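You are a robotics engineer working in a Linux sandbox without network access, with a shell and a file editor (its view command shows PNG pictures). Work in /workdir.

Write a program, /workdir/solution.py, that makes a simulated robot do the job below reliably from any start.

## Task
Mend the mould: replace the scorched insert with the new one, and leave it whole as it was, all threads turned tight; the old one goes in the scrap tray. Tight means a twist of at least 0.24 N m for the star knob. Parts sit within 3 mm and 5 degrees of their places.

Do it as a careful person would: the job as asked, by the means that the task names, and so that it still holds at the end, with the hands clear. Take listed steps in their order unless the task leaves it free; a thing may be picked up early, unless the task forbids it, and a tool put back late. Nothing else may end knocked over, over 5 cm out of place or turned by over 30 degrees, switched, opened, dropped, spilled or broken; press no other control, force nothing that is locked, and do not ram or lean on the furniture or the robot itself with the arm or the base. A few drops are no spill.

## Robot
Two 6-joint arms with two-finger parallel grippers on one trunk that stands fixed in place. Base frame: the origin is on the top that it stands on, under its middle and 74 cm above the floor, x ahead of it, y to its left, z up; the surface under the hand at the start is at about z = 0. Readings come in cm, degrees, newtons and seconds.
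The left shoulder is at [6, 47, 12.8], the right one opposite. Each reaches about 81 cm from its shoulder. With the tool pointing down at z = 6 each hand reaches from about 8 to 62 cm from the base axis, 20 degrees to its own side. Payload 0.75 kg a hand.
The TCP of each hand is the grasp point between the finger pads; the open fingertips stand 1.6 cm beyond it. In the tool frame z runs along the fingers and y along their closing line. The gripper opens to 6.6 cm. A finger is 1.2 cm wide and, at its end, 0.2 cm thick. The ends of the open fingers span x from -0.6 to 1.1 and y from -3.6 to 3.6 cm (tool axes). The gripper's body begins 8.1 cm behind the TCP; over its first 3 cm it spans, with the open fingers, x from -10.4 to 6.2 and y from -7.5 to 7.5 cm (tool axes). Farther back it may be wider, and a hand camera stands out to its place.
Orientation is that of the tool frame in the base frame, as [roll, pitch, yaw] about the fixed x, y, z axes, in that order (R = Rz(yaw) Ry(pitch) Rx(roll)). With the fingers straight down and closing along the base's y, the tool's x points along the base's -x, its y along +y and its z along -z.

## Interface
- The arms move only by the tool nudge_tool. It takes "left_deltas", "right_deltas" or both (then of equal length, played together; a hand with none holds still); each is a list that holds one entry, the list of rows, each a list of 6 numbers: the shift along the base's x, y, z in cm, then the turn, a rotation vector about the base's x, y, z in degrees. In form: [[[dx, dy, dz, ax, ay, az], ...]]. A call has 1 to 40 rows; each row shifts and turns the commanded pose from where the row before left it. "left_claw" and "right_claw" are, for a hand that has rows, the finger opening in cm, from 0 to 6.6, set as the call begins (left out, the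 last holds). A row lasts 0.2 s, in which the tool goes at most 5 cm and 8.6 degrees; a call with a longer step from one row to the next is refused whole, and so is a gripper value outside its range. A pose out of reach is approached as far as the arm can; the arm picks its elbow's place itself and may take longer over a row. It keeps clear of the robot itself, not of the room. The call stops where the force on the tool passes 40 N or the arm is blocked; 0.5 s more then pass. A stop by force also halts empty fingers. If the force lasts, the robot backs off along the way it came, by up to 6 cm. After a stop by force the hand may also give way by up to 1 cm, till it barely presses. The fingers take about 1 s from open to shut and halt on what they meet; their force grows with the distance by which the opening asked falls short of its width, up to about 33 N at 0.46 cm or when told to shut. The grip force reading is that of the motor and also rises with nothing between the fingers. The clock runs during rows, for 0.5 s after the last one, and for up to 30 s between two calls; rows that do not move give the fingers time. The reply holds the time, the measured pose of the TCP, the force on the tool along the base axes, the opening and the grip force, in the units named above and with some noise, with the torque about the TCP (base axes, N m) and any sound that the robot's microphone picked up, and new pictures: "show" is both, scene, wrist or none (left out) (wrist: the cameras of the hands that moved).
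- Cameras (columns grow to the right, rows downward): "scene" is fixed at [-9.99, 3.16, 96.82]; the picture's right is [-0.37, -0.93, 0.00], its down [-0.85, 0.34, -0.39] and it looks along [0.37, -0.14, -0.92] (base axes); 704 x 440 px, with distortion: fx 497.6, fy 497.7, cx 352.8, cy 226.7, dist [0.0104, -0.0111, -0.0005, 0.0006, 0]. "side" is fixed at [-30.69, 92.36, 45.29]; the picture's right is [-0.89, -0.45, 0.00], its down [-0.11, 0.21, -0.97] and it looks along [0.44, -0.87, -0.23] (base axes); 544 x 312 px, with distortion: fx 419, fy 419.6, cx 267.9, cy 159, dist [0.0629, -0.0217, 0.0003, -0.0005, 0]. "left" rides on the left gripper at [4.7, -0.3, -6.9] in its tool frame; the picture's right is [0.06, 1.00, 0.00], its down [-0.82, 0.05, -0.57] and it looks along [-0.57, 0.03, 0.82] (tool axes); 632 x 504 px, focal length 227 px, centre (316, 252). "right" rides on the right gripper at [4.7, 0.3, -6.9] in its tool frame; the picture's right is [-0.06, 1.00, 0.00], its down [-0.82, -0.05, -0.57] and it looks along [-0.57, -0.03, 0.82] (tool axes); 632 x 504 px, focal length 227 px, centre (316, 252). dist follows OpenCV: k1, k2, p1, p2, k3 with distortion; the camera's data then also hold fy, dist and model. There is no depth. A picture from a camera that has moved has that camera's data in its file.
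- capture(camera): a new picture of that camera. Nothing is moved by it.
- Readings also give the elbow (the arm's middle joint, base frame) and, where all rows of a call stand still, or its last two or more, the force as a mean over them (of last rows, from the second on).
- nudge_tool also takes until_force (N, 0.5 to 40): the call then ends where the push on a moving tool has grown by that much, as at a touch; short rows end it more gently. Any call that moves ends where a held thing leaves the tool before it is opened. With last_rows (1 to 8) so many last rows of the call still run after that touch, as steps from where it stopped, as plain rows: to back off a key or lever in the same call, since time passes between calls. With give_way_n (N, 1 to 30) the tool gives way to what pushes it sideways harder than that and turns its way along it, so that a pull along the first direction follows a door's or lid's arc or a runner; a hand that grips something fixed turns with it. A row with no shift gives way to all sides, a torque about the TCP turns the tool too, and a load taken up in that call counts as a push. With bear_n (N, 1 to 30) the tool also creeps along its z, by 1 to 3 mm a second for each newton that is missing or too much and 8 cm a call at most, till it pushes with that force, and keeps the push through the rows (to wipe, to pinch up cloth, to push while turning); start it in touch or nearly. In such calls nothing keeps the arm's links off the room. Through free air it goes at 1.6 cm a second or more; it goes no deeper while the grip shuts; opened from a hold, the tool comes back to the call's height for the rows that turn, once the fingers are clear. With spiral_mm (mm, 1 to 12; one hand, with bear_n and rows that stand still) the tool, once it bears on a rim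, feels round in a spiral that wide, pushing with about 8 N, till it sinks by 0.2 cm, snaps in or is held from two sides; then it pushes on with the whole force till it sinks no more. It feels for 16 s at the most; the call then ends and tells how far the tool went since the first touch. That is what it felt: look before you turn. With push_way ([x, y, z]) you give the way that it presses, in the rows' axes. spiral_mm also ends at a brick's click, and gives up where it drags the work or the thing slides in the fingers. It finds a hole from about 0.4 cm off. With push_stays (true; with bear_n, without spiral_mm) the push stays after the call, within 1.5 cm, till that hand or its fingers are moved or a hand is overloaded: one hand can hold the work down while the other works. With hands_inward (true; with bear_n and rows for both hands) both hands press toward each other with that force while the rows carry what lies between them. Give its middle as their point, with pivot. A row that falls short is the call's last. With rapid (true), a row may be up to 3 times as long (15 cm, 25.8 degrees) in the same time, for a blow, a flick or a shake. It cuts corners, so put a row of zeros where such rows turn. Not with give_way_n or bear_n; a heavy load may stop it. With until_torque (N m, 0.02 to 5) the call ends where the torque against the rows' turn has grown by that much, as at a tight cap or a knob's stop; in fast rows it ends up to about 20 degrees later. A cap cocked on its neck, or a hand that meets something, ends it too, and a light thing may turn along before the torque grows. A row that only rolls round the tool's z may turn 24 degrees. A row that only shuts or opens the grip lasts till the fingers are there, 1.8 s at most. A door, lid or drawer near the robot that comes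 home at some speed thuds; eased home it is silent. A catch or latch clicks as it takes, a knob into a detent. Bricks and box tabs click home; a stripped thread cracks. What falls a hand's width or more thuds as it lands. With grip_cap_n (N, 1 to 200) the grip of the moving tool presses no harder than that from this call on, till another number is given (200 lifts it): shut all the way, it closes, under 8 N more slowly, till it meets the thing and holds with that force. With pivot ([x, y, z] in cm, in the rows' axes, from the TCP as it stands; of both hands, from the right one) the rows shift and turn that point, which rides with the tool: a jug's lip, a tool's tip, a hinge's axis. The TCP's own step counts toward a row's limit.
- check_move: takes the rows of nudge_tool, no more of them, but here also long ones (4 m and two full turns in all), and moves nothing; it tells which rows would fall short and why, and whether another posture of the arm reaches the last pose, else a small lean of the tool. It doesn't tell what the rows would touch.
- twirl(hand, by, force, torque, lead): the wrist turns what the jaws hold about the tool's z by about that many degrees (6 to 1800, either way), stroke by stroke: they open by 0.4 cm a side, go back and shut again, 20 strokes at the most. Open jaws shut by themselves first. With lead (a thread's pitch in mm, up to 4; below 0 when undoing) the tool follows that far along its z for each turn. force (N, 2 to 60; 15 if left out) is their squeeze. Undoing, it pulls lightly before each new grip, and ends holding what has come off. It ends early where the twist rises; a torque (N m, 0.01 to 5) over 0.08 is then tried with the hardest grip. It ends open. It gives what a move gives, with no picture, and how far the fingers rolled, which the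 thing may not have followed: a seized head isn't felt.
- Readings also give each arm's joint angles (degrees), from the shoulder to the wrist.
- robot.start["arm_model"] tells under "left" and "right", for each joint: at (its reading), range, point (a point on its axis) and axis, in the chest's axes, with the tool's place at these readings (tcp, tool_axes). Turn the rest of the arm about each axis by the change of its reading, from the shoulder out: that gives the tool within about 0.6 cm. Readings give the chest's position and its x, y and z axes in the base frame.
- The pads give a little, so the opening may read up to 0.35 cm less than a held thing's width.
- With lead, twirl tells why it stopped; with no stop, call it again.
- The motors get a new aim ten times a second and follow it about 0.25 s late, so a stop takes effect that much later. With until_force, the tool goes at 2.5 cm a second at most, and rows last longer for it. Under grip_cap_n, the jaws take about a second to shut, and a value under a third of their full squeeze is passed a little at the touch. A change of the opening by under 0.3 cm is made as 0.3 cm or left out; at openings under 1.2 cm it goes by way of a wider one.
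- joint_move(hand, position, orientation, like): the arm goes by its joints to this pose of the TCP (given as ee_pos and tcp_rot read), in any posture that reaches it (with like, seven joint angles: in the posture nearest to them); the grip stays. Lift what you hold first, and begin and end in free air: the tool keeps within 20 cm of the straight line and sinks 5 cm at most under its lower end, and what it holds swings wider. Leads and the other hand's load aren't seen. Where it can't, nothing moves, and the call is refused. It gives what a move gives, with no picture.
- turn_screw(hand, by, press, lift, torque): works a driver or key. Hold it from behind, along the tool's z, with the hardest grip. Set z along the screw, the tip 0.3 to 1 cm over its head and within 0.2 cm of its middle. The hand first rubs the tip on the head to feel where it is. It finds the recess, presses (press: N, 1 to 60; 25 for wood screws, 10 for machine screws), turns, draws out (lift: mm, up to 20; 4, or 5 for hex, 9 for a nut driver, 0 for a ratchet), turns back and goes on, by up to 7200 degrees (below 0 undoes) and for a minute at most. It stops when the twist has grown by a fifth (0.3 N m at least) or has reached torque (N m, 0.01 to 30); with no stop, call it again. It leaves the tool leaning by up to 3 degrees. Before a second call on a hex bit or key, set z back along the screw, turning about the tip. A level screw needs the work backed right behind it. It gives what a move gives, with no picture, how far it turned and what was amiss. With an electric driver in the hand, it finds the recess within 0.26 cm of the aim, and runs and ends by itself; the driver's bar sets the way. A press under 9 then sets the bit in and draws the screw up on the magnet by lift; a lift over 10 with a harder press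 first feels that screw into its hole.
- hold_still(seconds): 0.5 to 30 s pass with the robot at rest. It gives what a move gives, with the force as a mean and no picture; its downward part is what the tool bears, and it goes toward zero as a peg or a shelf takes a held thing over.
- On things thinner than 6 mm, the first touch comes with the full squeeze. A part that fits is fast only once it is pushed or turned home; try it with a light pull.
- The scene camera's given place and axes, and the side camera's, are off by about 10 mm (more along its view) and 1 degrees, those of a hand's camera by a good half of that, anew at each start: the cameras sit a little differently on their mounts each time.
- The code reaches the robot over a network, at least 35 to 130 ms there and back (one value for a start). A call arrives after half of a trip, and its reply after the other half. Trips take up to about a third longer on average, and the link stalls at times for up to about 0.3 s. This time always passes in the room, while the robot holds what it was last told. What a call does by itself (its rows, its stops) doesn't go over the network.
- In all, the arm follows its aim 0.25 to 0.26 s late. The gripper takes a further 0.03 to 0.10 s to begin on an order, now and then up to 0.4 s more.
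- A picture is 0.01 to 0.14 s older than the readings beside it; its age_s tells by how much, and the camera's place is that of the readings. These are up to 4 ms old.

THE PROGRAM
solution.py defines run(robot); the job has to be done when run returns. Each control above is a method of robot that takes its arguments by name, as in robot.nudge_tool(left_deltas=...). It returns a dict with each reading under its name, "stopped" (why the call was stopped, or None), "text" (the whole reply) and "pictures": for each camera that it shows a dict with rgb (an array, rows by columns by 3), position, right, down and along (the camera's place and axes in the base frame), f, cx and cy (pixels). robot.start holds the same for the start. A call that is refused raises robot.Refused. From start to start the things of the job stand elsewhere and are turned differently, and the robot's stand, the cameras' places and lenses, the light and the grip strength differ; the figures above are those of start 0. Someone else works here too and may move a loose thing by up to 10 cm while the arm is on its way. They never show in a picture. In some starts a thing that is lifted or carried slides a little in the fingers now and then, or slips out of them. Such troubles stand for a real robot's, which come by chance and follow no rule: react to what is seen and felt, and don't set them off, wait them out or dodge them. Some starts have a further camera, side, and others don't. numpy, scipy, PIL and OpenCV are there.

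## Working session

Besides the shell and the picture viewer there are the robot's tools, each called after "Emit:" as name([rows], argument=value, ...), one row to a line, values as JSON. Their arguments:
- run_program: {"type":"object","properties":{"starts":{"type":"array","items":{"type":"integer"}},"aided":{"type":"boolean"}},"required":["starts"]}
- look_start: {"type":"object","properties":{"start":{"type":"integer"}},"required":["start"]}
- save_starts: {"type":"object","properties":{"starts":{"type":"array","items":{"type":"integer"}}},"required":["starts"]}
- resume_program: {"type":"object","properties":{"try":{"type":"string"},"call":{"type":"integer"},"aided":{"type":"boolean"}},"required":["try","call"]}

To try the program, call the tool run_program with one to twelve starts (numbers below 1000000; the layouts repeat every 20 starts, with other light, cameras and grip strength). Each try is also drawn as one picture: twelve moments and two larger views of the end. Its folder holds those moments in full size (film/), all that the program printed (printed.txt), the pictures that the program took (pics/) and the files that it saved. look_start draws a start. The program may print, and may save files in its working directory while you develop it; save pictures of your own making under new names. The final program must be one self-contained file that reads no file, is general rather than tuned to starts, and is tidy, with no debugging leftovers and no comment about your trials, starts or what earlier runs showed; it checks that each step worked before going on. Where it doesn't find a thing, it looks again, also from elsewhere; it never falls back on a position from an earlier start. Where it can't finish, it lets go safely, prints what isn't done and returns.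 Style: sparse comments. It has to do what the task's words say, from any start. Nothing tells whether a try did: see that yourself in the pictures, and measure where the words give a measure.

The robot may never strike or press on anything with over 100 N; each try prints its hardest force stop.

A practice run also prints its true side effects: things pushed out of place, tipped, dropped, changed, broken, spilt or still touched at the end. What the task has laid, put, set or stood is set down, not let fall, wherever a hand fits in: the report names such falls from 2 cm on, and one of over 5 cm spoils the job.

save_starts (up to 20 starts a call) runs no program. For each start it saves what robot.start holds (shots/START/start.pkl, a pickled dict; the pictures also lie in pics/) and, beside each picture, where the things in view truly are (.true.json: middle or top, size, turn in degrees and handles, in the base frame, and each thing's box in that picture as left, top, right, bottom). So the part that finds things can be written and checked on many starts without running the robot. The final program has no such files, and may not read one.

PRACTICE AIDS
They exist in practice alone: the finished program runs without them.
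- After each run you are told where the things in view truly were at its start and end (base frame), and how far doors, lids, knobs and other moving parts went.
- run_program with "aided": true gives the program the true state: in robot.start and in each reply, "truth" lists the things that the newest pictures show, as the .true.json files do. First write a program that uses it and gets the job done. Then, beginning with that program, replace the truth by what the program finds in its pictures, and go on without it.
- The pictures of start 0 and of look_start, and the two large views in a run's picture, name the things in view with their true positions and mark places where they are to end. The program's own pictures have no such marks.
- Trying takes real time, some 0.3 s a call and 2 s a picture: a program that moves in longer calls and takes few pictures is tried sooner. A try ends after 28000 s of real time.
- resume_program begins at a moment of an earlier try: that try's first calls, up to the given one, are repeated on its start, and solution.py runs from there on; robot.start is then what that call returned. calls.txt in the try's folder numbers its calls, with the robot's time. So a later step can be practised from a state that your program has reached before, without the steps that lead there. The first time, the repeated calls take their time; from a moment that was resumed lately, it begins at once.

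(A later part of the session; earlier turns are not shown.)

View /workdir/m2.png

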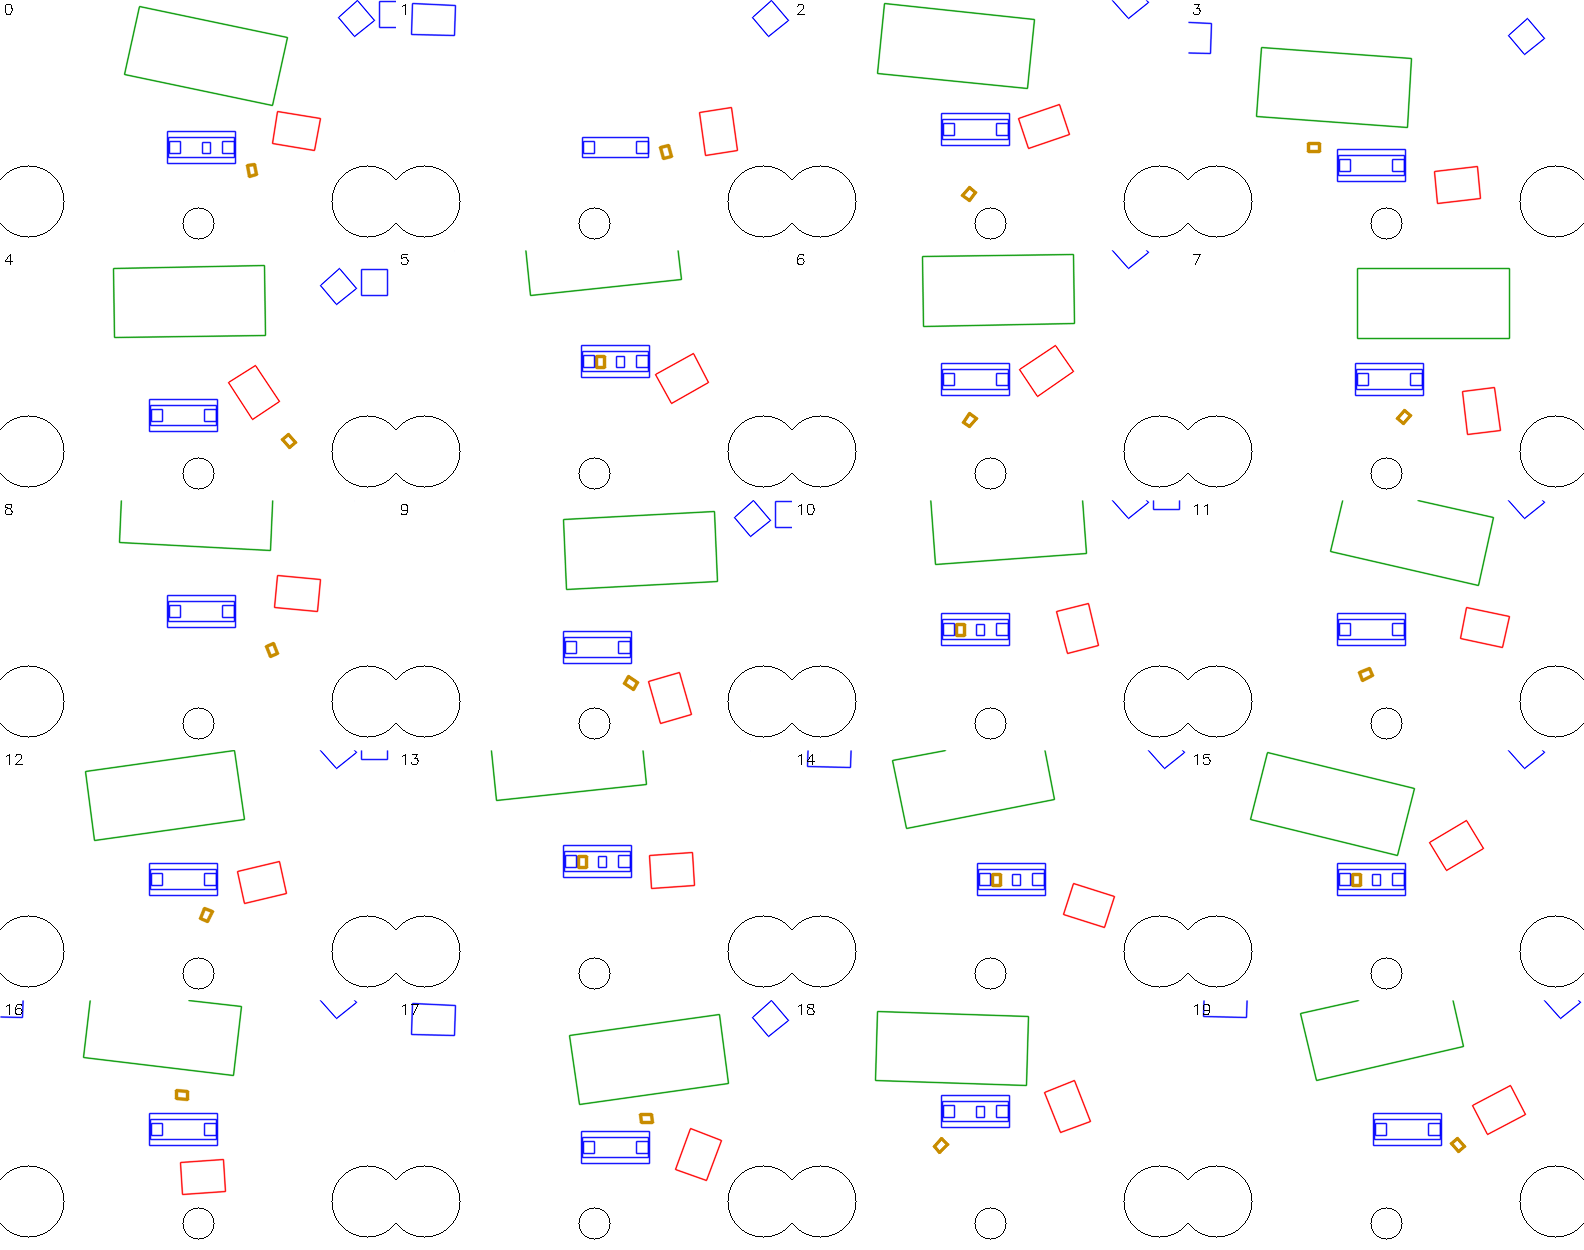

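View /workdir/m1.png

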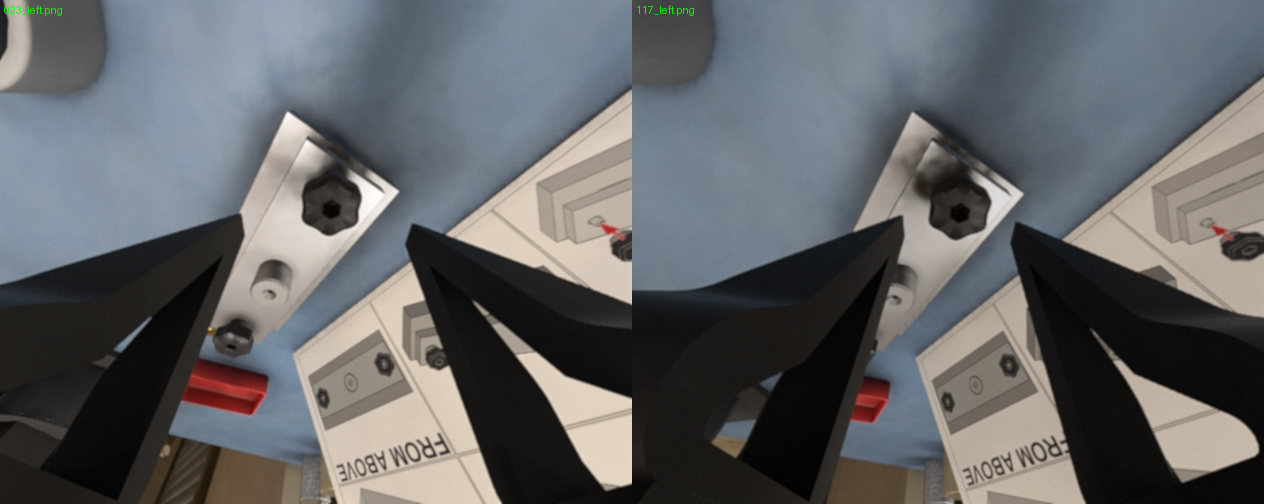

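```bash
cd /workdir; ls; ls dev runs; cat dev/core.py
```

```text
dev
m1.png
m2.png
pics
runs
shots
solution.py
start0
dev:
__pycache__
a1.py
a2.py
b1.pkl
b1.py
b2.pkl
b2.py
b3.pkl
b3.py
core.py
dbg.py
exp.py
f0.py
f1.pkl
f1.py
fl0.pkl
kin.py
lay.py
mont.py
plot.py
rect.py
vis0.py

runs:
002_start0
003_start0
003_start14
003_start17
003_start2
003_start5
003_start9
005_start0
005_start2
006_start0
007_start0
008_start0
009_start0
010_start0
011_start0
012_start0
013_start0
014_start1
import cv2
import numpy as np
from scipy.spatial import ConvexHull
from scipy.spatial.transform import Rotation

inv = np.linalg.inv
norm = np.linalg.norm


def note(*words):
    pass


# ---------------------------------------------------------------- poses (cm, degrees)

def rot(vector):
    return Rotation.from_rotvec(vector, degrees=True).as_matrix()


def turn_of(R):
    return Rotation.from_matrix(R).as_rotvec(degrees=True)


def frame(p=(0, 0, 0), R=None):
    T = np.eye(4)
    T[:3, 3] = p
    if R is not None:
        T[:3, :3] = R
    return T


def twist(x):
    return frame(x[:3], rot(x[3:]))


def untwist(T):
    return np.r_[T[:3, 3], turn_of(T[:3, :3])]


def upright(x, y, z=0.0, yaw=0.0):
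    return frame([x, y, z], rot([0, 0, yaw]))


def hand_down(p, yaw, lean=0.0):
    """Fingers down; at yaw 0 they close along y and the camera looks ahead."""
    return frame(p, rot([0, 0, yaw]) @ rot([0, 180 + lean, 0]))


def apply(T, points):
    return np.asarray(points, float) @ T[:3, :3].T + T[:3, 3]


def shifted(T, by):
    return frame(T[:3, 3] + by, T[:3, :3])


def gap(A, B):
    """Shift and turn, in base axes, that take pose A to pose B."""
    return np.r_[B[:3, 3] - A[:3, 3], turn_of(B[:3, :3] @ A[:3, :3].T)]


def moved(T, x):
    return frame(T[:3, 3] + x[:3], rot(x[3:]) @ T[:3, :3])


def yaw_of(T):
    return np.degrees(np.arctan2(-T[0, 1], T[1, 1]))


def tilt_of(T):
    return np.degrees(np.arccos(np.clip(abs(T[2, 2]), 0, 1)))


def wrap(angle, period=360.0):
    return (angle + period / 2) % period - period / 2


# ---------------------------------------------------------------- shapes

class Prism:
    """An outline drawn up from z0 to z1."""

    def __init__(self, outline, z0, z1, smooth=False, step=0.3):
        self.outline, self.z0, self.z1, self.smooth, self.step = np.array(outline, float), z0, z1, smooth, step
        self.corners = np.vstack([np.c_[self.outline, np.full(len(outline), z)] for z in (z0, z1)])
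        self.planes = planes_of(self.corners)

    def edges(self, eye):
        """Points and directions of the edges that face the eye."""
        a = self.outline
        along = np.roll(a, -1, 0) - a
        length = norm(along, axis=1)
        along = along / length[:, None]
        offset = ((eye[:2] - a) * np.c_[along[:, 1], -along[:, 0]]).sum(1)
        front = offset > 0
        span = np.arctan2(eye[2] - self.z0, offset) - np.arctan2(eye[2] - self.z1, offset)
        wide = front & (span > 0.014)
        count = np.maximum(1, (length / self.step).astype(int))
        side = np.repeat(np.arange(len(a)), count)
        share = (np.arange(len(side)) - np.repeat(np.cumsum(count) - count, count) + 0.5) / count[side]
        xy = a[side] + along[side] * (length[side] * share)[:, None]
        flat = np.c_[along[side], np.zeros(len(side))]
        top = front[side] | (eye[2] > self.z1)
        foot = wide[side] | (eye[2] < self.z0)
        points = [np.c_[xy, np.full(len(xy), self.z1)][top], np.c_[xy, np.full(len(xy), self.z0)][foot]]
        ways = [flat[top], flat[foot]]
        posts = (front != np.roll(front, 1)) if self.smooth else (wide | np.roll(wide, 1))
        n = max(1, int((self.z1 - self.z0) / self.step))
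        for corner in a[posts]:
            points.append(np.c_[np.tile(corner, (n, 1)), self.z0 + (np.arange(n) + 0.5) / n * (self.z1 - self.z0)])
            ways.append(np.tile([0, 0, 1.0], (n, 1)))
        return np.vstack(points), np.vstack(ways)


def planes_of(corners):
    return np.unique(np.round(ConvexHull(corners).equations, 6), axis=0)


def box(x, y, z0, z1, at=(0, 0), step=0.3):
    return Prism(np.array([[-1, -1], [1, -1], [1, 1], [-1, 1]]) * [x / 2, y / 2] + at, z0, z1, step=step)


def disc(radius, z0, z1, at=(0, 0), n=24, lobe=0.0):
    a = np.arange(n) * 2 * np.pi / n
    r = radius + lobe * np.cos(6 * a)
    return Prism(np.c_[r * np.cos(a), r * np.sin(a)] + at, z0, z1, smooth=True)


def hidden(points, eye, planes, grow):
    """Which points have the convex body, grown by a margin, between them and the eye."""
    start = planes[:, :3] @ eye + planes[:, 3] - grow
    slope = (points - eye) @ planes[:, :3].T
    with np.errstate(divide='ignore', invalid='ignore'):
        t = -start / slope
    return np.where(slope < 0, t, 0).max(1).clip(0) < np.where(slope > 0, t, 1).min(1).clip(None, 1)


# Silhouette edges of one finger, from its inner face outward: ends, samples, bright side.
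FINGER_EDGES = [
    ([0.643, 0.009, 1.568], [-0.117, -0.003, 1.545], 4, 1),
    ([0.855, 0.225, 1.390], [1.620, 1.880, -2.399], 14, -1),
    ([-0.255, 0.035, 1.274], [-2.513, 0.649, -4.921], 20, 1),
    ([0.508, 0.428, -1.894], [0.950, 0.616, -4.114], 8, 1),
    ([0.952, 0.615, -4.273], [1.596, 0.698, -4.968], 8, 1),
    ([-0.291, 1.238, -1.586], [-0.935, 2.001, -3.193], 8, -1),
    ([0.593, 0.762, -5.567], [1.699, 0.781, -5.562], 8, -1),
]
FINGER_BODY = np.array([[0.8, 0, 1.6], [-0.25, 0, 1.6], [0.8, 0.2, 1.6], [-0.25, 0.2, 1.6], [1.65, 1.95, -2.4],
                        [-1.5, 2, -3], [-2.6, 0.55, -5], [1.2, 0.45, -5], [1.9, 4.2, -4.4], [-2, 4.2, -4.4],
                        [1.9, 4.2, -7], [-2.6, 0.6, -7]])


# ---------------------------------------------------------------- pictures

class View:
    """A picture with its camera pose and the bodies that may hide things in it."""

    def __init__(self, picture):
        self.rgb, self.f = picture['rgb'], picture['f']
        self.centre = np.array([picture['cx'], picture['cy']]) - 0.5
        self.size = np.array(self.rgb.shape[1::-1])
        axes = np.array([picture['right'], picture['down'], picture['along']]).T
        self.pose = frame(picture['position'], Rotation.from_matrix(axes).as_matrix())
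        self.blocks = []
        colour = cv2.GaussianBlur(self.rgb.astype(np.float32), (0, 0), 0.7)
        r, g, b = colour.transpose(2, 0, 1)
        light = colour.mean(2) + 25
        self.features = np.dstack([np.log(light), (b - r) / light, (g - (r + b) / 2) / light])

    def pixels(self, local):
        return local[..., :2] / np.maximum(local[..., 2:], 0.1) * self.f + self.centre

    def project(self, points):
        return self.pixels(apply(inv(self.pose), points))

    def rays(self, uv):
        uv = np.asarray(uv, float)
        return np.concatenate([(uv - self.centre) / self.f, np.ones(uv.shape[:-1] + (1,))], -1) @ self.pose[:3, :3].T

    def on_level(self, uv, z):
        ray, eye = self.rays(uv), self.pose[:3, 3]
        return eye + ray * ((z - eye[2]) / np.minimum(ray[..., 2:], -1e-3))

    def sees(self, points, blocks=(), margin=5):
        """Which base-frame points lie in the picture with nothing known before them."""
        local = apply(inv(self.pose), points)
        uv = self.pixels(local)
        ok = (local[:, 2] > 2) & (uv > margin).all(1) & (uv < self.size - 1 - margin).all(1)
        for T, planes in list(self.blocks) + list(blocks):
            back = inv(T)
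            ok[ok] = ~hidden(apply(back, points[ok]), apply(back, self.pose[:3, 3]), planes, 0.12)
        return ok

    def across(self, uv, normal, reach):
        """Change of the features along each normal, in half-pixel steps."""
        d = np.arange(-reach - 1, reach + 1.01, 0.5)
        tangent = np.c_[-normal[:, 1], normal[:, 0]]
        total = 0
        for k in (-1.5, 0, 1.5):
            at = ((uv + k * tangent)[:, None] + d[None, :, None] * normal[:, None]).astype(np.float32)
            total = total + cv2.remap(self.features, at[..., 0], at[..., 1], cv2.INTER_LINEAR,
                                      borderMode=cv2.BORDER_REPLICATE)
        return d[2:-2], (total[:, 3:-1] - total[:, 1:-3]) / 3


def blocks_of(shape, T):
    return [(T, prism.planes) for prism in shape]


def seen_edges(view, shape, T, blocks):
    eye = apply(inv(T), view.pose[:3, 3])
    edges = [prism.edges(eye) for prism in shape]
    points, ways = (np.vstack(part) for part in zip(*edges))
    owner = np.repeat(np.arange(len(shape)), [len(e[0]) for e in edges])
    ok = view.sees(apply(T, points), blocks)
    for k, prism in enumerate(shape):
        if prism.z1 > prism.z0 + 0.02:
            test = ok & (owner != k)
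            ok[test] = ~hidden(points[test], eye, prism.planes, -0.01)
    return points[ok], ways[ok]


def edge_normals(project, points, ways):
    uv = project(points)
    tangent = project(points + 0.01 * ways) - uv
    tangent /= norm(tangent, axis=1)[:, None] + 1e-12
    return uv, np.c_[tangent[:, 1], -tangent[:, 0]]


def nearest_peak(d, change, sigma):
    strength = (change / (change + 0.06)) ** 2
    peak = np.zeros_like(strength)
    peak[:, 1:-1] = (change[:, 1:-1] >= change[:, 2:]) & (change[:, 1:-1] > change[:, :-2])
    score = peak * strength * np.exp(-0.5 * (d / sigma) ** 2)
    k, i = np.clip(score.argmax(1), 1, len(d) - 2), np.arange(len(change))
    a, b, c = change[i, k - 1], change[i, k], change[i, k + 1]
    return d[k] + 0.25 * np.clip((c - a) / np.maximum(2 * b - a - c, 1e-6), -1, 1), strength[i, k] * (score[i, k] > 0)


def robust_step(J, offset, weight, sigma, prior, x):
    step = np.zeros(len(x))
    for _ in range(6):
        w = weight / (1 + ((offset - J @ step) / (0.5 * sigma)) ** 2) / sigma ** 2
        H = J.T @ (J * w[:, None]) + prior
        step = np.linalg.solve(H, J.T @ (w * offset) - prior @ x)
    return step, float((weight * (abs(offset - J @ step) < 1)).mean())


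class Fit:
    def __init__(self, pose, match=0.0, count=0, cost=0.0):
        self.pose, self.match, self.count, self.cost = pose, match, count, cost


def fit_shape(view, shape, guess, spread, blocks=(), start=None, about=None, sigmas=(5, 3.5, 2.5, 1.5, 1, 1)):
    """Lay the shape's edges on those of the picture. Spread holds in the axes and at the origin of `about`."""
    about = guess if about is None else about
    rest, to_camera = inv(about) @ guess, inv(view.pose) @ about
    x = np.zeros(6) if start is None else untwist(inv(about) @ start @ inv(rest))
    prior = np.diag(np.array(spread, float) ** -2)
    for sigma in sigmas:
        points, ways = seen_edges(view, shape, about @ twist(x) @ rest, blocks)
        if len(points) < 12:
            return Fit(guess)
        T = to_camera @ twist(x) @ rest
        uv, normal = edge_normals(lambda P: view.pixels(apply(T, P)), points, ways)
        d, change = view.across(uv, normal, int(2.5 * sigma + 1))
        offset, weight = nearest_peak(d, norm(change, axis=2), sigma)
        J = np.array([((view.pixels(apply(to_camera @ twist(x + 1e-3 * e) @ rest, points)) - uv) * normal).sum(1)
                      for e in np.eye(6)]).T * 1e3
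        step, match = robust_step(J, offset, weight, sigma, prior, x)
        x = x + step
    return Fit(about @ twist(x) @ rest, match, len(points), float(x @ prior @ x))


def edge_maps(view, pad):
    """Blurred edge strength for twelve directions of the edge's normal."""
    if getattr(view, 'maps', (None,))[0] != pad:
        f = cv2.GaussianBlur(view.features, (0, 0), 1.2)
        gx, gy = cv2.Sobel(f, -1, 1, 0) / 8, cv2.Sobel(f, -1, 0, 1) / 8
        xx, xy, yy = (gx * gx).sum(2), (gx * gy).sum(2), (gy * gy).sum(2)
        size = [np.sqrt(np.maximum(xx * c * c + 2 * xy * c * s + yy * s * s, 0))
                for c, s in ((np.float32(np.cos(a)), np.float32(np.sin(a))) for a in np.arange(12) * np.pi / 12)]
        pure = [np.maximum(size[k] - size[k - 6], 0) for k in range(12)]
        view.maps = pad, [np.pad(cv2.GaussianBlur(g / (g + 0.03), (0, 0), 1.5), pad) for g in pure]
    return view.maps[1]


def slide_shape(view, shape, poses, reach, blocks=()):
    """Slide each pose across the picture to its best place; best first."""
    pad, found = 60, []
    maps, reach = edge_maps(view, pad), min(int(reach), pad)
    for T in poses:
        points, ways = seen_edges(view, shape, T, blocks)
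        if len(points) < 12:
            continue
        uv, normal = edge_normals(lambda P: view.project(apply(T, P)), points, ways)
        bins = np.round(np.arctan2(normal[:, 1], normal[:, 0]) / np.pi * 12).astype(int) % 12
        corner = np.round(uv).astype(int) + pad - reach
        score = sum(maps[k][v:v + 2 * reach + 1, u:u + 2 * reach + 1] for (u, v), k in zip(corner, bins)) / len(bins)
        v, u = np.unravel_index(score.argmax(), score.shape)
        depth = np.median(apply(inv(view.pose) @ T, points)[:, 2])
        found.append((score.max(), shifted(T, view.pose[:3, :2] @ [u - reach, v - reach] * depth / view.f)))
    return [T for _, T in sorted(found, key=lambda item: -item[0])]


def fit_mount(views, nominal):
    """The hand camera's true place in the tool frame, from the open fingers' outlines."""
    spread = np.array([0.6, 0.5, 0.6, 0.3, 0.3, 0.3])
    share = np.concatenate([(np.arange(n) + 0.5) / n for _, _, n, _ in FINGER_EDGES])
    a, b, _, bright = (np.repeat(part, [e[2] for e in FINGER_EDGES], 0) for part in zip(*FINGER_EDGES))
    mirror = np.array([1, -1, 1])
    ways = np.vstack([(b - a) * mirror, b - a])

    def outline(view):
        points = a + share[:, None] * (b - a) + [0, view.opening / 2, 0]
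        return np.vstack([points * mirror, points])

    def normals(view, x):
        uv, normal = edge_normals(lambda P: view.pixels(apply(inv(moved(nominal, x)), P)), outline(view), ways)
        return uv, normal * np.r_[bright, -bright][:, None]

    view = views[0]
    light = cv2.GaussianBlur(view.features[..., 0], (0, 0), 2.5)
    grid = np.mgrid[-1.8:1.9:0.2, -1.6:1.7:0.2, -1.8:1.9:0.3].reshape(3, -1).T
    uv = view.pixels((outline(view) - nominal[:3, 3] - grid[:, None]) @ nominal[:3, :3])
    normal = normals(view, np.zeros(6))[1]
    out, into = (np.clip(uv + k * normal, 0, view.size - 1).astype(int) for k in (4, -4))
    contrast = np.clip(light[out[..., 1], out[..., 0]] - light[into[..., 1], into[..., 0]], -0.3, 0.3).mean(1)
    x = np.r_[grid[contrast.argmax()], 0, 0, 0]
    for sigma in (6, 4, 3, 2, 1.5, 1, 1):
        J, offset, weight = [], [], []
        for view in views:
            uv, normal = normals(view, x)
            d, change = view.across(uv, normal, int(2.5 * sigma + 1))
            at, strength = nearest_peak(d, 0.5 * np.maximum(change[..., 0], 0), sigma)
            J.append(np.array([((normals(view, x + 1e-3 * e)[0] - uv) * normal).sum(1) for e in np.eye(6)]).T * 1e3)
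            offset.append(at)
            weight.append(strength * ((uv > 4) & (uv < view.size - 5)).all(1))
        step, match = robust_step(np.vstack(J), np.concatenate(offset), np.concatenate(weight), sigma,
                                  np.diag(spread ** -2), x)
        x = x + step
    return moved(nominal, x), match


# ---------------------------------------------------------------- arms

class Chain:
    """Kinematics of one arm."""
    JOINTS = [0, 1, 3, 4, 5, 6]

    def __init__(self, model, chest):
        self.zero = np.array(model['at'])[self.JOINTS]
        self.limits = np.array(model['range'])[self.JOINTS]
        self.points = apply(chest, np.array(model['point'])[self.JOINTS])
        axes = np.array(model['axis'])[self.JOINTS] @ chest[:3, :3].T
        self.axes = axes / norm(axes, axis=1)[:, None]
        self.tool = chest @ frame(model['tcp'], Rotation.from_matrix(np.array(model['tool_axes']).T).as_matrix())

    def forward(self, q):
        T, axes, points = np.eye(4), [], []
        for axis, point, R in zip(self.axes, self.points, rot(self.axes * (q - self.zero)[:, None])):
            axes.append(T[:3, :3] @ axis)
            points.append(apply(T, point))
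            T = T @ frame(point - R @ point, R)
        T = T @ self.tool
        return T, np.c_[np.radians(np.cross(axes, T[:3, 3] - np.array(points))), axes].T

    def solve(self, goal, q):
        """Joint angles for the pose, near q; None if it is out of reach."""
        for _ in range(60):
            T, J = self.forward(q)
            miss = gap(T, goal)
            if abs(miss).max() < 2e-3:
                return q
            step = J.T @ np.linalg.solve(J @ J.T + 1e-5 * np.eye(6), miss)
            q = q + step * min(1, 15 / abs(step).max())
        return None


class Arm:
    """One arm. `read` is what its motors tell, `pose` where the hand truly is."""

    def __init__(self, robot, name):
        start = robot.start
        self.robot, self.name, self.side = robot, name, 1 if name == 'left' else -1
        self.chain = Chain(start['arm_model'][name], frame(start['chest position'], np.array(start['chest axes']).T))
        self.error = np.zeros(6)
        self.take(start)
        self.command = self.read
        self.aimed = self.q
        self.play = np.array([0.25, 1.9, 0.55, 0.15, 0.4, 0.3])
        self.lag_up, self.lag_down = -self.play / 2, self.play / 2
        s = self.side
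        axes = np.array([[0.06 * s, 0.998, 0], [-0.8165, 0.049 * s, -0.5753], [-0.5742, 0.0345 * s, 0.818]]).T
        self.mount = frame([4.7, -0.3 * s, -6.87], Rotation.from_matrix(axes).as_matrix())

    def take(self, reply):
        value = lambda key: reply[self.name + '_' + key]
        self.reply = reply
        self.read = frame(value('ee_pos'), Rotation.from_euler('xyz', value('tcp_rot'), degrees=True).as_matrix())
        angles = np.array(value('joint angles'))[Chain.JOINTS]
        exact = self.chain.solve(self.read, angles)
        self.q = angles if exact is None else exact
        self.opening = value('gripper_width')
        self.force = np.array(reply.get(self.name + '_mean force', value('contact_force')))
        return reply

    @property
    def pose(self):
        return moved(self.read, self.error)

    def reading_for(self, pose):
        return frame(pose[:3, 3] - self.error[:3], rot(-self.error[3:]) @ pose[:3, :3])

    def view_of(self, picture):
        view = View(picture)
        view.opening, view.tool = self.opening, self.pose
        view.pose = self.pose @ self.mount
        body = FINGER_BODY + [0, self.opening / 2, 0]
        view.blocks = [(self.pose, planes_of(body * [1, s, 1])) for s in (1, -1)]
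        return view

    def look(self):
        reply = self.robot.nudge_tool(show='wrist', **{self.name + '_deltas': [[[0.0] * 6]]})
        return self.view_of(self.take(reply)['pictures'][self.name])

    def play_rows(self, poses, still=1, claw=None, **options):
        """Command the poses in turn."""
        rows = []
        for pose in poses:
            step = gap(self.command, pose)
            n = int(max(norm(step[:3]) / 4.8, norm(step[3:]) / 8.3)) + 1
            rows += [list(map(float, step / n))] * n
            self.command = pose
        rows += [[0.0] * 6] * still
        if claw is not None:
            options[self.name + '_claw'] = float(claw)
        for k in range(0, len(rows), 40):
            self.take(self.robot.nudge_tool(**{self.name + '_deltas': [rows[k:k + 40]]}, **options))
            if self.reply['stopped']:
                note('stopped', self.reply['stopped'])
                self.command, self.aimed = self.read, self.q
                return False
        return True

    def reach(self, read, q):
        """Joint angles within their ranges for this reading, or None."""
        roll = turn_of(self.chain.forward(q)[0][:3, :3].T @ read[:3, :3])[2]
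        q = self.chain.solve(read, q - [0, 0, 0, 0, 0, roll * self.side])
        if q is None:
            return None
        q = np.r_[q[:5], wrap(q[5])]
        return q if ((q > self.chain.limits[:, 0] + 2) & (q < self.chain.limits[:, 1] - 2)).all() else None

    def go(self, *goals, speed=2.0, free=True, **options):
        """Move in straight lines through true poses, taking up each joint's play on the way."""
        q, here, before = self.q, self.read, self.q
        lag, poses = self.q - self.aimed, []
        for goal in map(self.reading_for, goals):
            end = self.reach(goal, q)
            if end is None:
                raise ValueError('out of reach')
            roll = np.array([0, 0, (q[5] - end[5]) * self.side])
            way = gap(here, goal @ frame(R=rot(-roll)))
            n = int(max(norm(way[:3]) / speed, (norm(way[3:]) + norm(roll)) / 7.5)) + 1
            for k in range(1, n + 1):
                after = self.chain.solve(moved(here, way * k / n) @ frame(R=rot(roll * k / n)), q)
                if after is None:
                    raise ValueError('out of reach')
                last, q = after - q, after
                lag = lag + np.clip(abs(last) / 0.1, 0, 1) * (np.where(last > 0, self.lag_up, self.lag_down) - lag)
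                poses.append(self.chain.forward(q - lag)[0])
            here = goal
        self.aimed = q - lag
        done = self.play_rows(poses, **options)
        if done and free:
            self.learn_play(self.q - before, last)
        return done

    def learn_play(self, travel, last):
        lag = self.q - self.aimed
        far = abs(travel).max() > 6
        for j in range(6):
            way = np.sign(last[j]) if far and abs(last[j]) > 0.15 else np.sign(travel[j]) * (abs(travel[j]) > 0.2)
            near, other = (self.lag_up, self.lag_down) if way > 0 else (self.lag_down, self.lag_up)
            if way:
                change = (1.0 if j == 1 else 0.5) * (lag[j] - near[j])
                near[j] += change
                other[j] += change * (far or j != 1)
        self.lag_up, self.lag_down = np.minimum(self.lag_up, lag), np.maximum(self.lag_down, lag)
        excess = np.maximum(self.lag_down - self.lag_up - self.play * [1.3, 1.7, 1.3, 1.3, 1.3, 1.3], 0)
        at_top = lag > (self.lag_up + self.lag_down) / 2
        self.lag_up, self.lag_down = self.lag_up + excess * at_top, self.lag_down - excess * ~at_top

    def settle(self, goal, across=0.06, height=0.12, angle=0.8, tries=12):
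        """Correct until the hand rests within the limits; the joints stick and slip."""
        for k in range(tries + 1):
            miss = gap(self.pose, goal)
            note('settle', self.name, miss)
            ease = 1 + max(0, k - 5) / 6
            if norm(miss[:2]) < across * ease and abs(miss[2]) < height * ease and norm(miss[3:]) < angle * ease:
                return True
            if k < tries:
                self.go(goal)
        return False

    def claw(self, opening, rows=6, **options):
        self.play_rows([], still=rows, claw=opening, **options)
        return self.opening
```

```bash
cd /workdir; cat dev/exp.py; cat dev/dbg.py; cat dev/rect.py; cat dev/lay.py; cat dev/mont.py; cat solution.py
```

```text
import core,dbg,pickle,time,os
from core import *
BOL=[box(9,19,0,2.6)];PL=[box(5.6,18.4,3.8,5.2),disc(1.2,5.2,7.5)]
class Count:
    def __init__(s,robot,n=0): s.r=robot;s.n=n;s.start=robot.start;s.Refused=robot.Refused;s.last=robot.start
    def __getattr__(s,k):
        if k.startswith('__'): raise AttributeError(k)
        f=getattr(s.r,k)
        def g(**kw):
            r=f(**kw);s.n+=1;s.last=r;return r
        return g
    def __getstate__(s): return {'n':s.n}
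class Ex:
    def __init__(s,robot,M):
        s.note=core.note=dbg.logger();s.robot=robot=Count(robot);s.M=M;s.L=Arm(robot,'left');s.R=Arm(robot,'right');s.t0=time.time()
    def check(s,tag):
        n=s.note;s.note=None;pickle.dump(s,open('ck_%s.pkl'%tag,'wb'));s.note=n;n('CHECK',tag,'call',s.robot.n,'real',time.time()-s.t0)
    @staticmethod
    def load(robot,fn):
        s=pickle.load(open(fn,'rb'));s.note=core.note=dbg.logger();s.robot.__init__(robot,s.robot.n);s.t0=time.time();return s
    def calib(s,a):
        a.go(hand_down([22,a.side*33,22],0));a.go(hand_down([14,a.side*28,12],-a.side*40));v=[a.look()];a.claw(5.2);v.append(a.look());a.claw(6.6)
        a.mount,m=fit_mount(v,a.mount);s.note('mount',a.mount[:3,3],m);a.go(hand_down([22,a.side*30,18],0))
    def loc(s,a,shape,first=False,blocks=()):
        v=a.look()
        st=slide_shape(v,shape,[s.M@twist(np.array([0,0,0,0,0,y])) for y in (-4,0,4)],45)[:3] if first else [None]
        f=max((fit_shape(v,shape,s.M,[1,1,1,4,4,4] if first else [.2,.2,.2,.7,.7,.7],blocks,start=t,about=frame(a.pose[:3,3])) for t in st),key=lambda f:f.match)
        true=s.M@inv(f.pose)@a.pose;a.error=gap(a.read,true);s.note('loc',a.name,a.error,f.match,f.count,'pose',a.pose[:3,3]-s.M[:3,3])
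        v.pose=a.pose@a.mount;v.tool=a.pose;return v
    def snap(s,a,v,tag):
        pickle.dump(dict(rgb=v.rgb,pose=v.pose,tool=v.tool,f=v.f,centre=v.centre,opening=v.opening,M=s.M,truth=a.reply.get('truth')),open('v_%s.pkl'%tag,'wb'));dbg.save(v.rgb,'v_%s.png'%tag)
    def truth(s,r,names=('star knob','mould top plate','scorched insert','insert','mould bolster')):
        for t in r.get('truth',[]):
            if t['name'] in names and 'centre' in t: s.note('   T',t['name'],t['centre'],t['yaw'],t['tilt'],t['foot_top_z'],{k:v for k,v in t.items() if k not in('name','centre','yaw','tilt','foot_top_z','size','box')})
    def state(s,a,tag):
        s.note(tag,'pose',a.pose[:3,3]-s.M[:3,3],'yaw',yaw_of(a.pose),'z-axis',np.degrees(a.pose[:2,2]),'w',a.opening,'F',a.force,a.reply[a.name+'_moment'],a.reply[a.name+'_grip_force'],a.reply['stopped'],a.reply['time'])
    def extra(s,r):
        s.note('   '+' | '.join(l for l in r['text'].split('\n') if not l.startswith(('left_','right_','chest','time'))))
    def roll(s,a,by,step=23.5,still=1,**o):
        n=int(abs(by)/step)+1;ax=-a.command[:3,2]
        rows=[[0,0,0]+list(map(float,ax*by/n))]*n+[[0.0]*6]*still
        q=a.q.copy()
        a.take(a.robot.nudge_tool(**{a.name+'_deltas':[rows]},**o))
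        a.command=frame(a.command[:3,3],rot(ax*by)@a.command[:3,:3]);a.aimed=a.aimed+np.r_[0,0,0,0,0,by*a.side]
        return a.reply
    def sync(s,a,T):
        T=a.reading_for(T);r=a.take(a.robot.joint_move(hand=a.name,position=list(map(float,T[:3,3])),orientation=list(map(float,Rotation.from_matrix(T[:3,:3]).as_euler('xyz',degrees=True)))))
        a.command=T;a.aimed=a.chain.solve(T,a.q);s.extra(r);s.note('sync lag',a.q-a.aimed)
def lower(E,a,goal,step=.25,push=3.5,tag='low'):
    base=None
    for i in range(30):
        z=a.pose[2,3]
        if z<goal[2,3]+.03: return False
        saved=a.lag_up.copy(),a.lag_down.copy()
        a.go(shifted(goal,[0,0,z-step-goal[2,3]]),still=2);E.state(a,tag+' %.2f'%(a.command[2,3]-a.read[2,3]))
        f=a.force[2]
        if base is not None and f>base+push and z-a.pose[2,3]<step*.7:
            a.lag_up,a.lag_down=saved;return True
        if z-a.pose[2,3]>step*.6 or base is None: base=f if base is None else max(f,(f+base)/2)
Ex.lower=lower
import numpy as np,cv2,pickle,os
from PIL import Image
np.set_printoptions(precision=2,suppress=True,linewidth=200)
def logger(fn='log.txt'):
    f=open(fn,'a')
    def note(*a):
        print(*[('%.2f'%x if isinstance(x,(float,np.floating)) else x) for x in a],file=f,flush=True)
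    return note
def draw(C,view,items,sc=2,blocks=()):
    im=cv2.resize(view.rgb,None,fx=sc,fy=sc,interpolation=cv2.INTER_CUBIC)
    for (shape,T),col in zip(items,[(0,255,0),(255,0,255),(0,255,255),(255,255,0),(255,0,0)]*3):
        P,_=C.seen_edges(view,shape,T,blocks)
        for u in view.project(C.apply(T,P)): cv2.circle(im,tuple(map(int,np.round(((u+.5)*sc-.5)*16))),14,col,-1,cv2.LINE_AA,4)
    return im
def save(im,fn): Image.fromarray(im).save(fn)
def grid(ims,cols):
    ims=list(ims)+[np.zeros_like(ims[0])]*(-len(ims)%cols)
    return np.vstack([np.hstack(ims[k:k+cols]) for k in range(0,len(ims),cols)])
import sys;sys.path.insert(0,'/workdir/dev')
from core import *
import pickle,dbg
def load(fn):
    d=pickle.load(open(fn,'rb'));T=d['pose']
    v=View(dict(rgb=d['rgb'],f=d['f'],cx=d['centre'][0]+.5,cy=d['centre'][1]+.5,right=T[:3,0],down=T[:3,1],along=T[:3,2],position=T[:3,3]));v.d=d;v.tool=d['tool'];v.opening=d['opening'];return v
def rect(v,o,a,b,ha,hb,px=100,gamma=1,tick=0.5):
    A,B=np.meshgrid(np.arange(-ha,ha,1/px),np.arange(-hb,hb,1/px))
    P=np.array(o)+A[...,None]*np.array(a)+B[...,None]*np.array(b)
    uv=v.project(P).astype(np.float32);im=cv2.remap(v.rgb,uv[...,0],uv[...,1],cv2.INTER_CUBIC)
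    im=(255*(im/255.)**gamma).astype(np.uint8)
    for x in np.arange(-int(ha/tick),int(ha/tick)+1)*tick:
        for y in np.arange(-int(hb/tick),int(hb/tick)+1)*tick:
            cv2.circle(im,(int(round((x+ha)*px)),int(round((y+hb)*px))),2 if (x or y) else 4,(0,255,0),-1)
    return im
import json,glob,sys
sys.path.insert(0,'/workdir/dev')
import numpy as np,cv2,dbg
def truth(s):
    T={}
    for f in glob.glob(f'/workdir/shots/{s}/pics/*.true.json')+glob.glob(f'/workdir/shots/{(s+20)%40}/pics/*.true.json'):
        for t in json.load(open(f))['things']:
            if 'centre' in t: T.setdefault((t['name'],round(t['centre'][1]/3) if t['name'] in('star knob','stock jar') else 0),t)
    return T
if __name__=='__main__':
    ims=[];k=3.6
    px=lambda P:np.c_[(55-P[:,1])*k,(62-P[:,0])*k].astype(np.int32)
    for s in range(20):
        im=np.full((250,396,3),255,np.uint8)
        for c,r in(((0,0),4.5),((6,47),10),((6,-47),10)): cv2.circle(im,tuple(map(int,px(np.array([c]))[0])),int(r*k),(0,0,0),1)
        for (n,_),t in truth(s).items():
            a=np.radians(t['yaw']);R=np.array([[np.cos(a),-np.sin(a)],[np.sin(a),np.cos(a)]])
            P=(np.array([[-1,-1],[1,-1],[1,1],[-1,1]])*np.array(t['size'][:2])/2)@R.T+t['centre'][:2]
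            cv2.polylines(im,[px(P)],True,{'insert':(200,140,0),'scrap tray':(255,0,0),'leaflet':(0,150,0)}.get(n,(0,0,255)),2 if n=='insert' else 1,cv2.LINE_AA)
        cv2.putText(im,str(s),(3,14),0,.5,(0,0,0));ims.append(im)
    dbg.save(dbg.grid(ims,4),'/workdir/m2.png')
import sys
from PIL import Image, ImageDraw
def mont(files,out,cols=3,scale=1.0,crop=None):
    ims=[Image.open(f).convert('RGB') for f in files]
    if crop: ims=[i.crop(crop) for i in ims]
    ims=[i.resize((int(i.width*scale),int(i.height*scale)),Image.BICUBIC) for i in ims]
    w=max(i.width for i in ims);h=max(i.height for i in ims)
    W=Image.new('RGB',(w*cols,h*((len(ims)+cols-1)//cols)))
    for k,i in enumerate(ims):
        ImageDraw.Draw(i).text((4,4),files[k].split('/')[-1],fill=(0,255,0))
        W.paste(i,(w*(k%cols),h*(k//cols)))
    W.save(out)
if __name__=='__main__':
    a=sys.argv[1:]
    cols=int(a[0]);sc=float(a[1]);crop=None
    if ',' in a[2]: crop=tuple(map(int,a[2].split(','))); a=a[1:]
    mont(a[2:],'/workdir/m1.png',cols,sc,crop)
import sys;sys.path.insert(0,'/workdir/dev')
from exp import *
def run(robot):
    c=[t['centre'] for t in robot.start['truth'] if t['name']=='mould top plate'][0]
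    E=Ex(robot,upright(c[0],c[1]));M=E.M[:3,3]
    for a in (E.L,E.R): E.calib(a);E.sync(a,a.pose)
    def at(a,yaw):
        k=M+[0,7.4*a.side,0];y=-60*a.side
        a.go(hand_down(k+[0,0,13],y));E.loc(a,BOL+PL,True)
        a.settle(hand_down(k+[0,0,9.5],y),.1,.2);E.loc(a,BOL+PL);a.claw(4.4,rows=1)
        a.settle(hand_down(k+[0,0,7.6],y),.1,.2);E.roll(a,yaw-y);a.claw(0,rows=1);E.state(a,'grip')
    def away(a):
        a.claw(4.4,rows=1);a.look();E.truth(a.reply,['star knob','mould top plate','mould bolster']);E.roll(a,-a.q[5]*a.side);a.go(shifted(a.pose,[0,0,6]),hand_down([20,a.side*28,16],-60*a.side))
    def steps(a,d,n,lim):
        out=[]
        for i in range(n):
            r=E.roll(a,d,still=1);m=r[a.name+'_moment'][2];out.append('%.1f:%.2f'%(a.q[5]*a.side,m))
            if 'sound' in r['text'] or 'crack' in r['text']: E.extra(r)
            if abs(m)>lim: break
        E.note(a.name,d,' '.join(out));E.state(a,'end')
    L,R=E.L,E.R
    at(L,-220);steps(L,2,10,9);E.roll(L,280);away(L)
    at(R,-80);steps(R,2,10,9);E.roll(R,100);E.roll(R,-100);steps(R,-2,10,.45);R.claw(4.4,rows=1);E.roll(R,240);R.claw(0,rows=1);steps(R,-4,40,.42);away(R)
    at(L,80);steps(L,-10,28,.42);steps(L,-3,10,.42);away(L)
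    at(R,60);steps(R,2,12,9);steps(R,-3,30,.42);E.check('x')
    steps(R,-3,30,2);away(R)
```

```bash
cd /workdir; python3 dev/mont.py 2 1 start0/pics/000_scene.png start0/pics/000_left.png start0/pics/000_right.png start0/pics/000_side.png; cat shots/0/pics/*scene*.true.json | head -c 5000; ls shots/0/pics runs/014_start1 runs/013_start0
```

```text
{"time_s": 0.0, "things": [{"name": "insert", "centre": [14.7, -15.0, 1.2], "size": [2.2, 3.0, 2.4], "yaw": 101.0, "tilt": 0, "foot_top_z": [0.0, 2.4], "box": [384, 271, 403, 292]}, {"name": "mould top plate", "centre": [21.0, -1.0, 5.6], "size": [18.4, 5.6, 3.6], "yaw": -90.0, "tilt": 0, "foot_top_z": [3.8, 7.5], "box": [265, 243, 365, 303]}, {"name": "star knob", "centre": [21.0, 6.4, 6.3], "size": [3.3, 3.3, 2.3], "yaw": -90.0, "tilt": 0, "foot_top_z": [5.2, 7.5], "box": [268, 273, 287, 291]}, {"name": "star knob", "centre": [21.0, -8.4, 6.3], "size": [3.3, 3.3, 2.3], "yaw": -90.0, "tilt": 0, "foot_top_z": [5.2, 7.5], "box": [342, 247, 360, 265]}, {"name": "scrap tray", "top": [25.6, -27.3, 0.4], "size": [10.6, 7.6], "yaw": -100.0}, {"name": "leaflet", "centre": [46.4, -2.2, 13.3], "size": [42.0, 19.3, 26.5], "yaw": -102.0, "tilt": 0, "foot_top_z": [0.0, 26.5], "box": [142, 59, 386, 226]}, {"name": "mould bolster", "centre": [21.0, -1.0, 3.1], "size": [19.0, 9.0, 6.1], "yaw": -90.0, "tilt": 0, "foot_top_z": [0.0, 6.1], "box": [264, 240, 369, 316]}, {"name": "stock jar", "centre": [56.8, -44.0, 5.5], "size": [7.2, 7.2, 11.0], "yaw": 130.0, "tilt": 0, "foot_top_z": [0.0, 11.0], "box": [421, 41, 460, 96]}, {"name": "stock jar", "centre": [58.0, -54.0, 5.5], "size": [7.2, 7.2, 11.0], "yaw": 90.0, "tilt": 0, "foot_top_z": [0.0, 11.0], "box": [457, 30, 498, 81]}, {"name": "scrap tray", "centre": [25.6, -27.3, 1.4], "size": [12.0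, 9.0, 2.8], "yaw": -100.0, "tilt": 0, "foot_top_z": [0.0, 2.8], "box": [395, 190, 461, 241]}]}runs/013_start0:
calls.txt
ck_knobover.pkl
ck_tight.pkl
film
film.png
log.txt
pics
printed.txt
solution.py
v_k0.pkl
v_k0.png
v_k1.pkl
v_k1.png
v_k2.pkl
v_k2.png
v_k3.pkl
v_k3.png
v_k4.pkl
v_k4.png
v_k5.pkl
v_k5.png

runs/014_start1:
calls.txt
ck_x.pkl
film
film.png
log.txt
pics
printed.txt
solution.py

shots/0/pics:
000_left.json
000_left.png
000_left.true.json
000_right.json
000_right.png
000_right.true.json
000_scene.json
000_scene.png
000_scene.true.json
000_side.json
000_side.png
000_side.true.json
```

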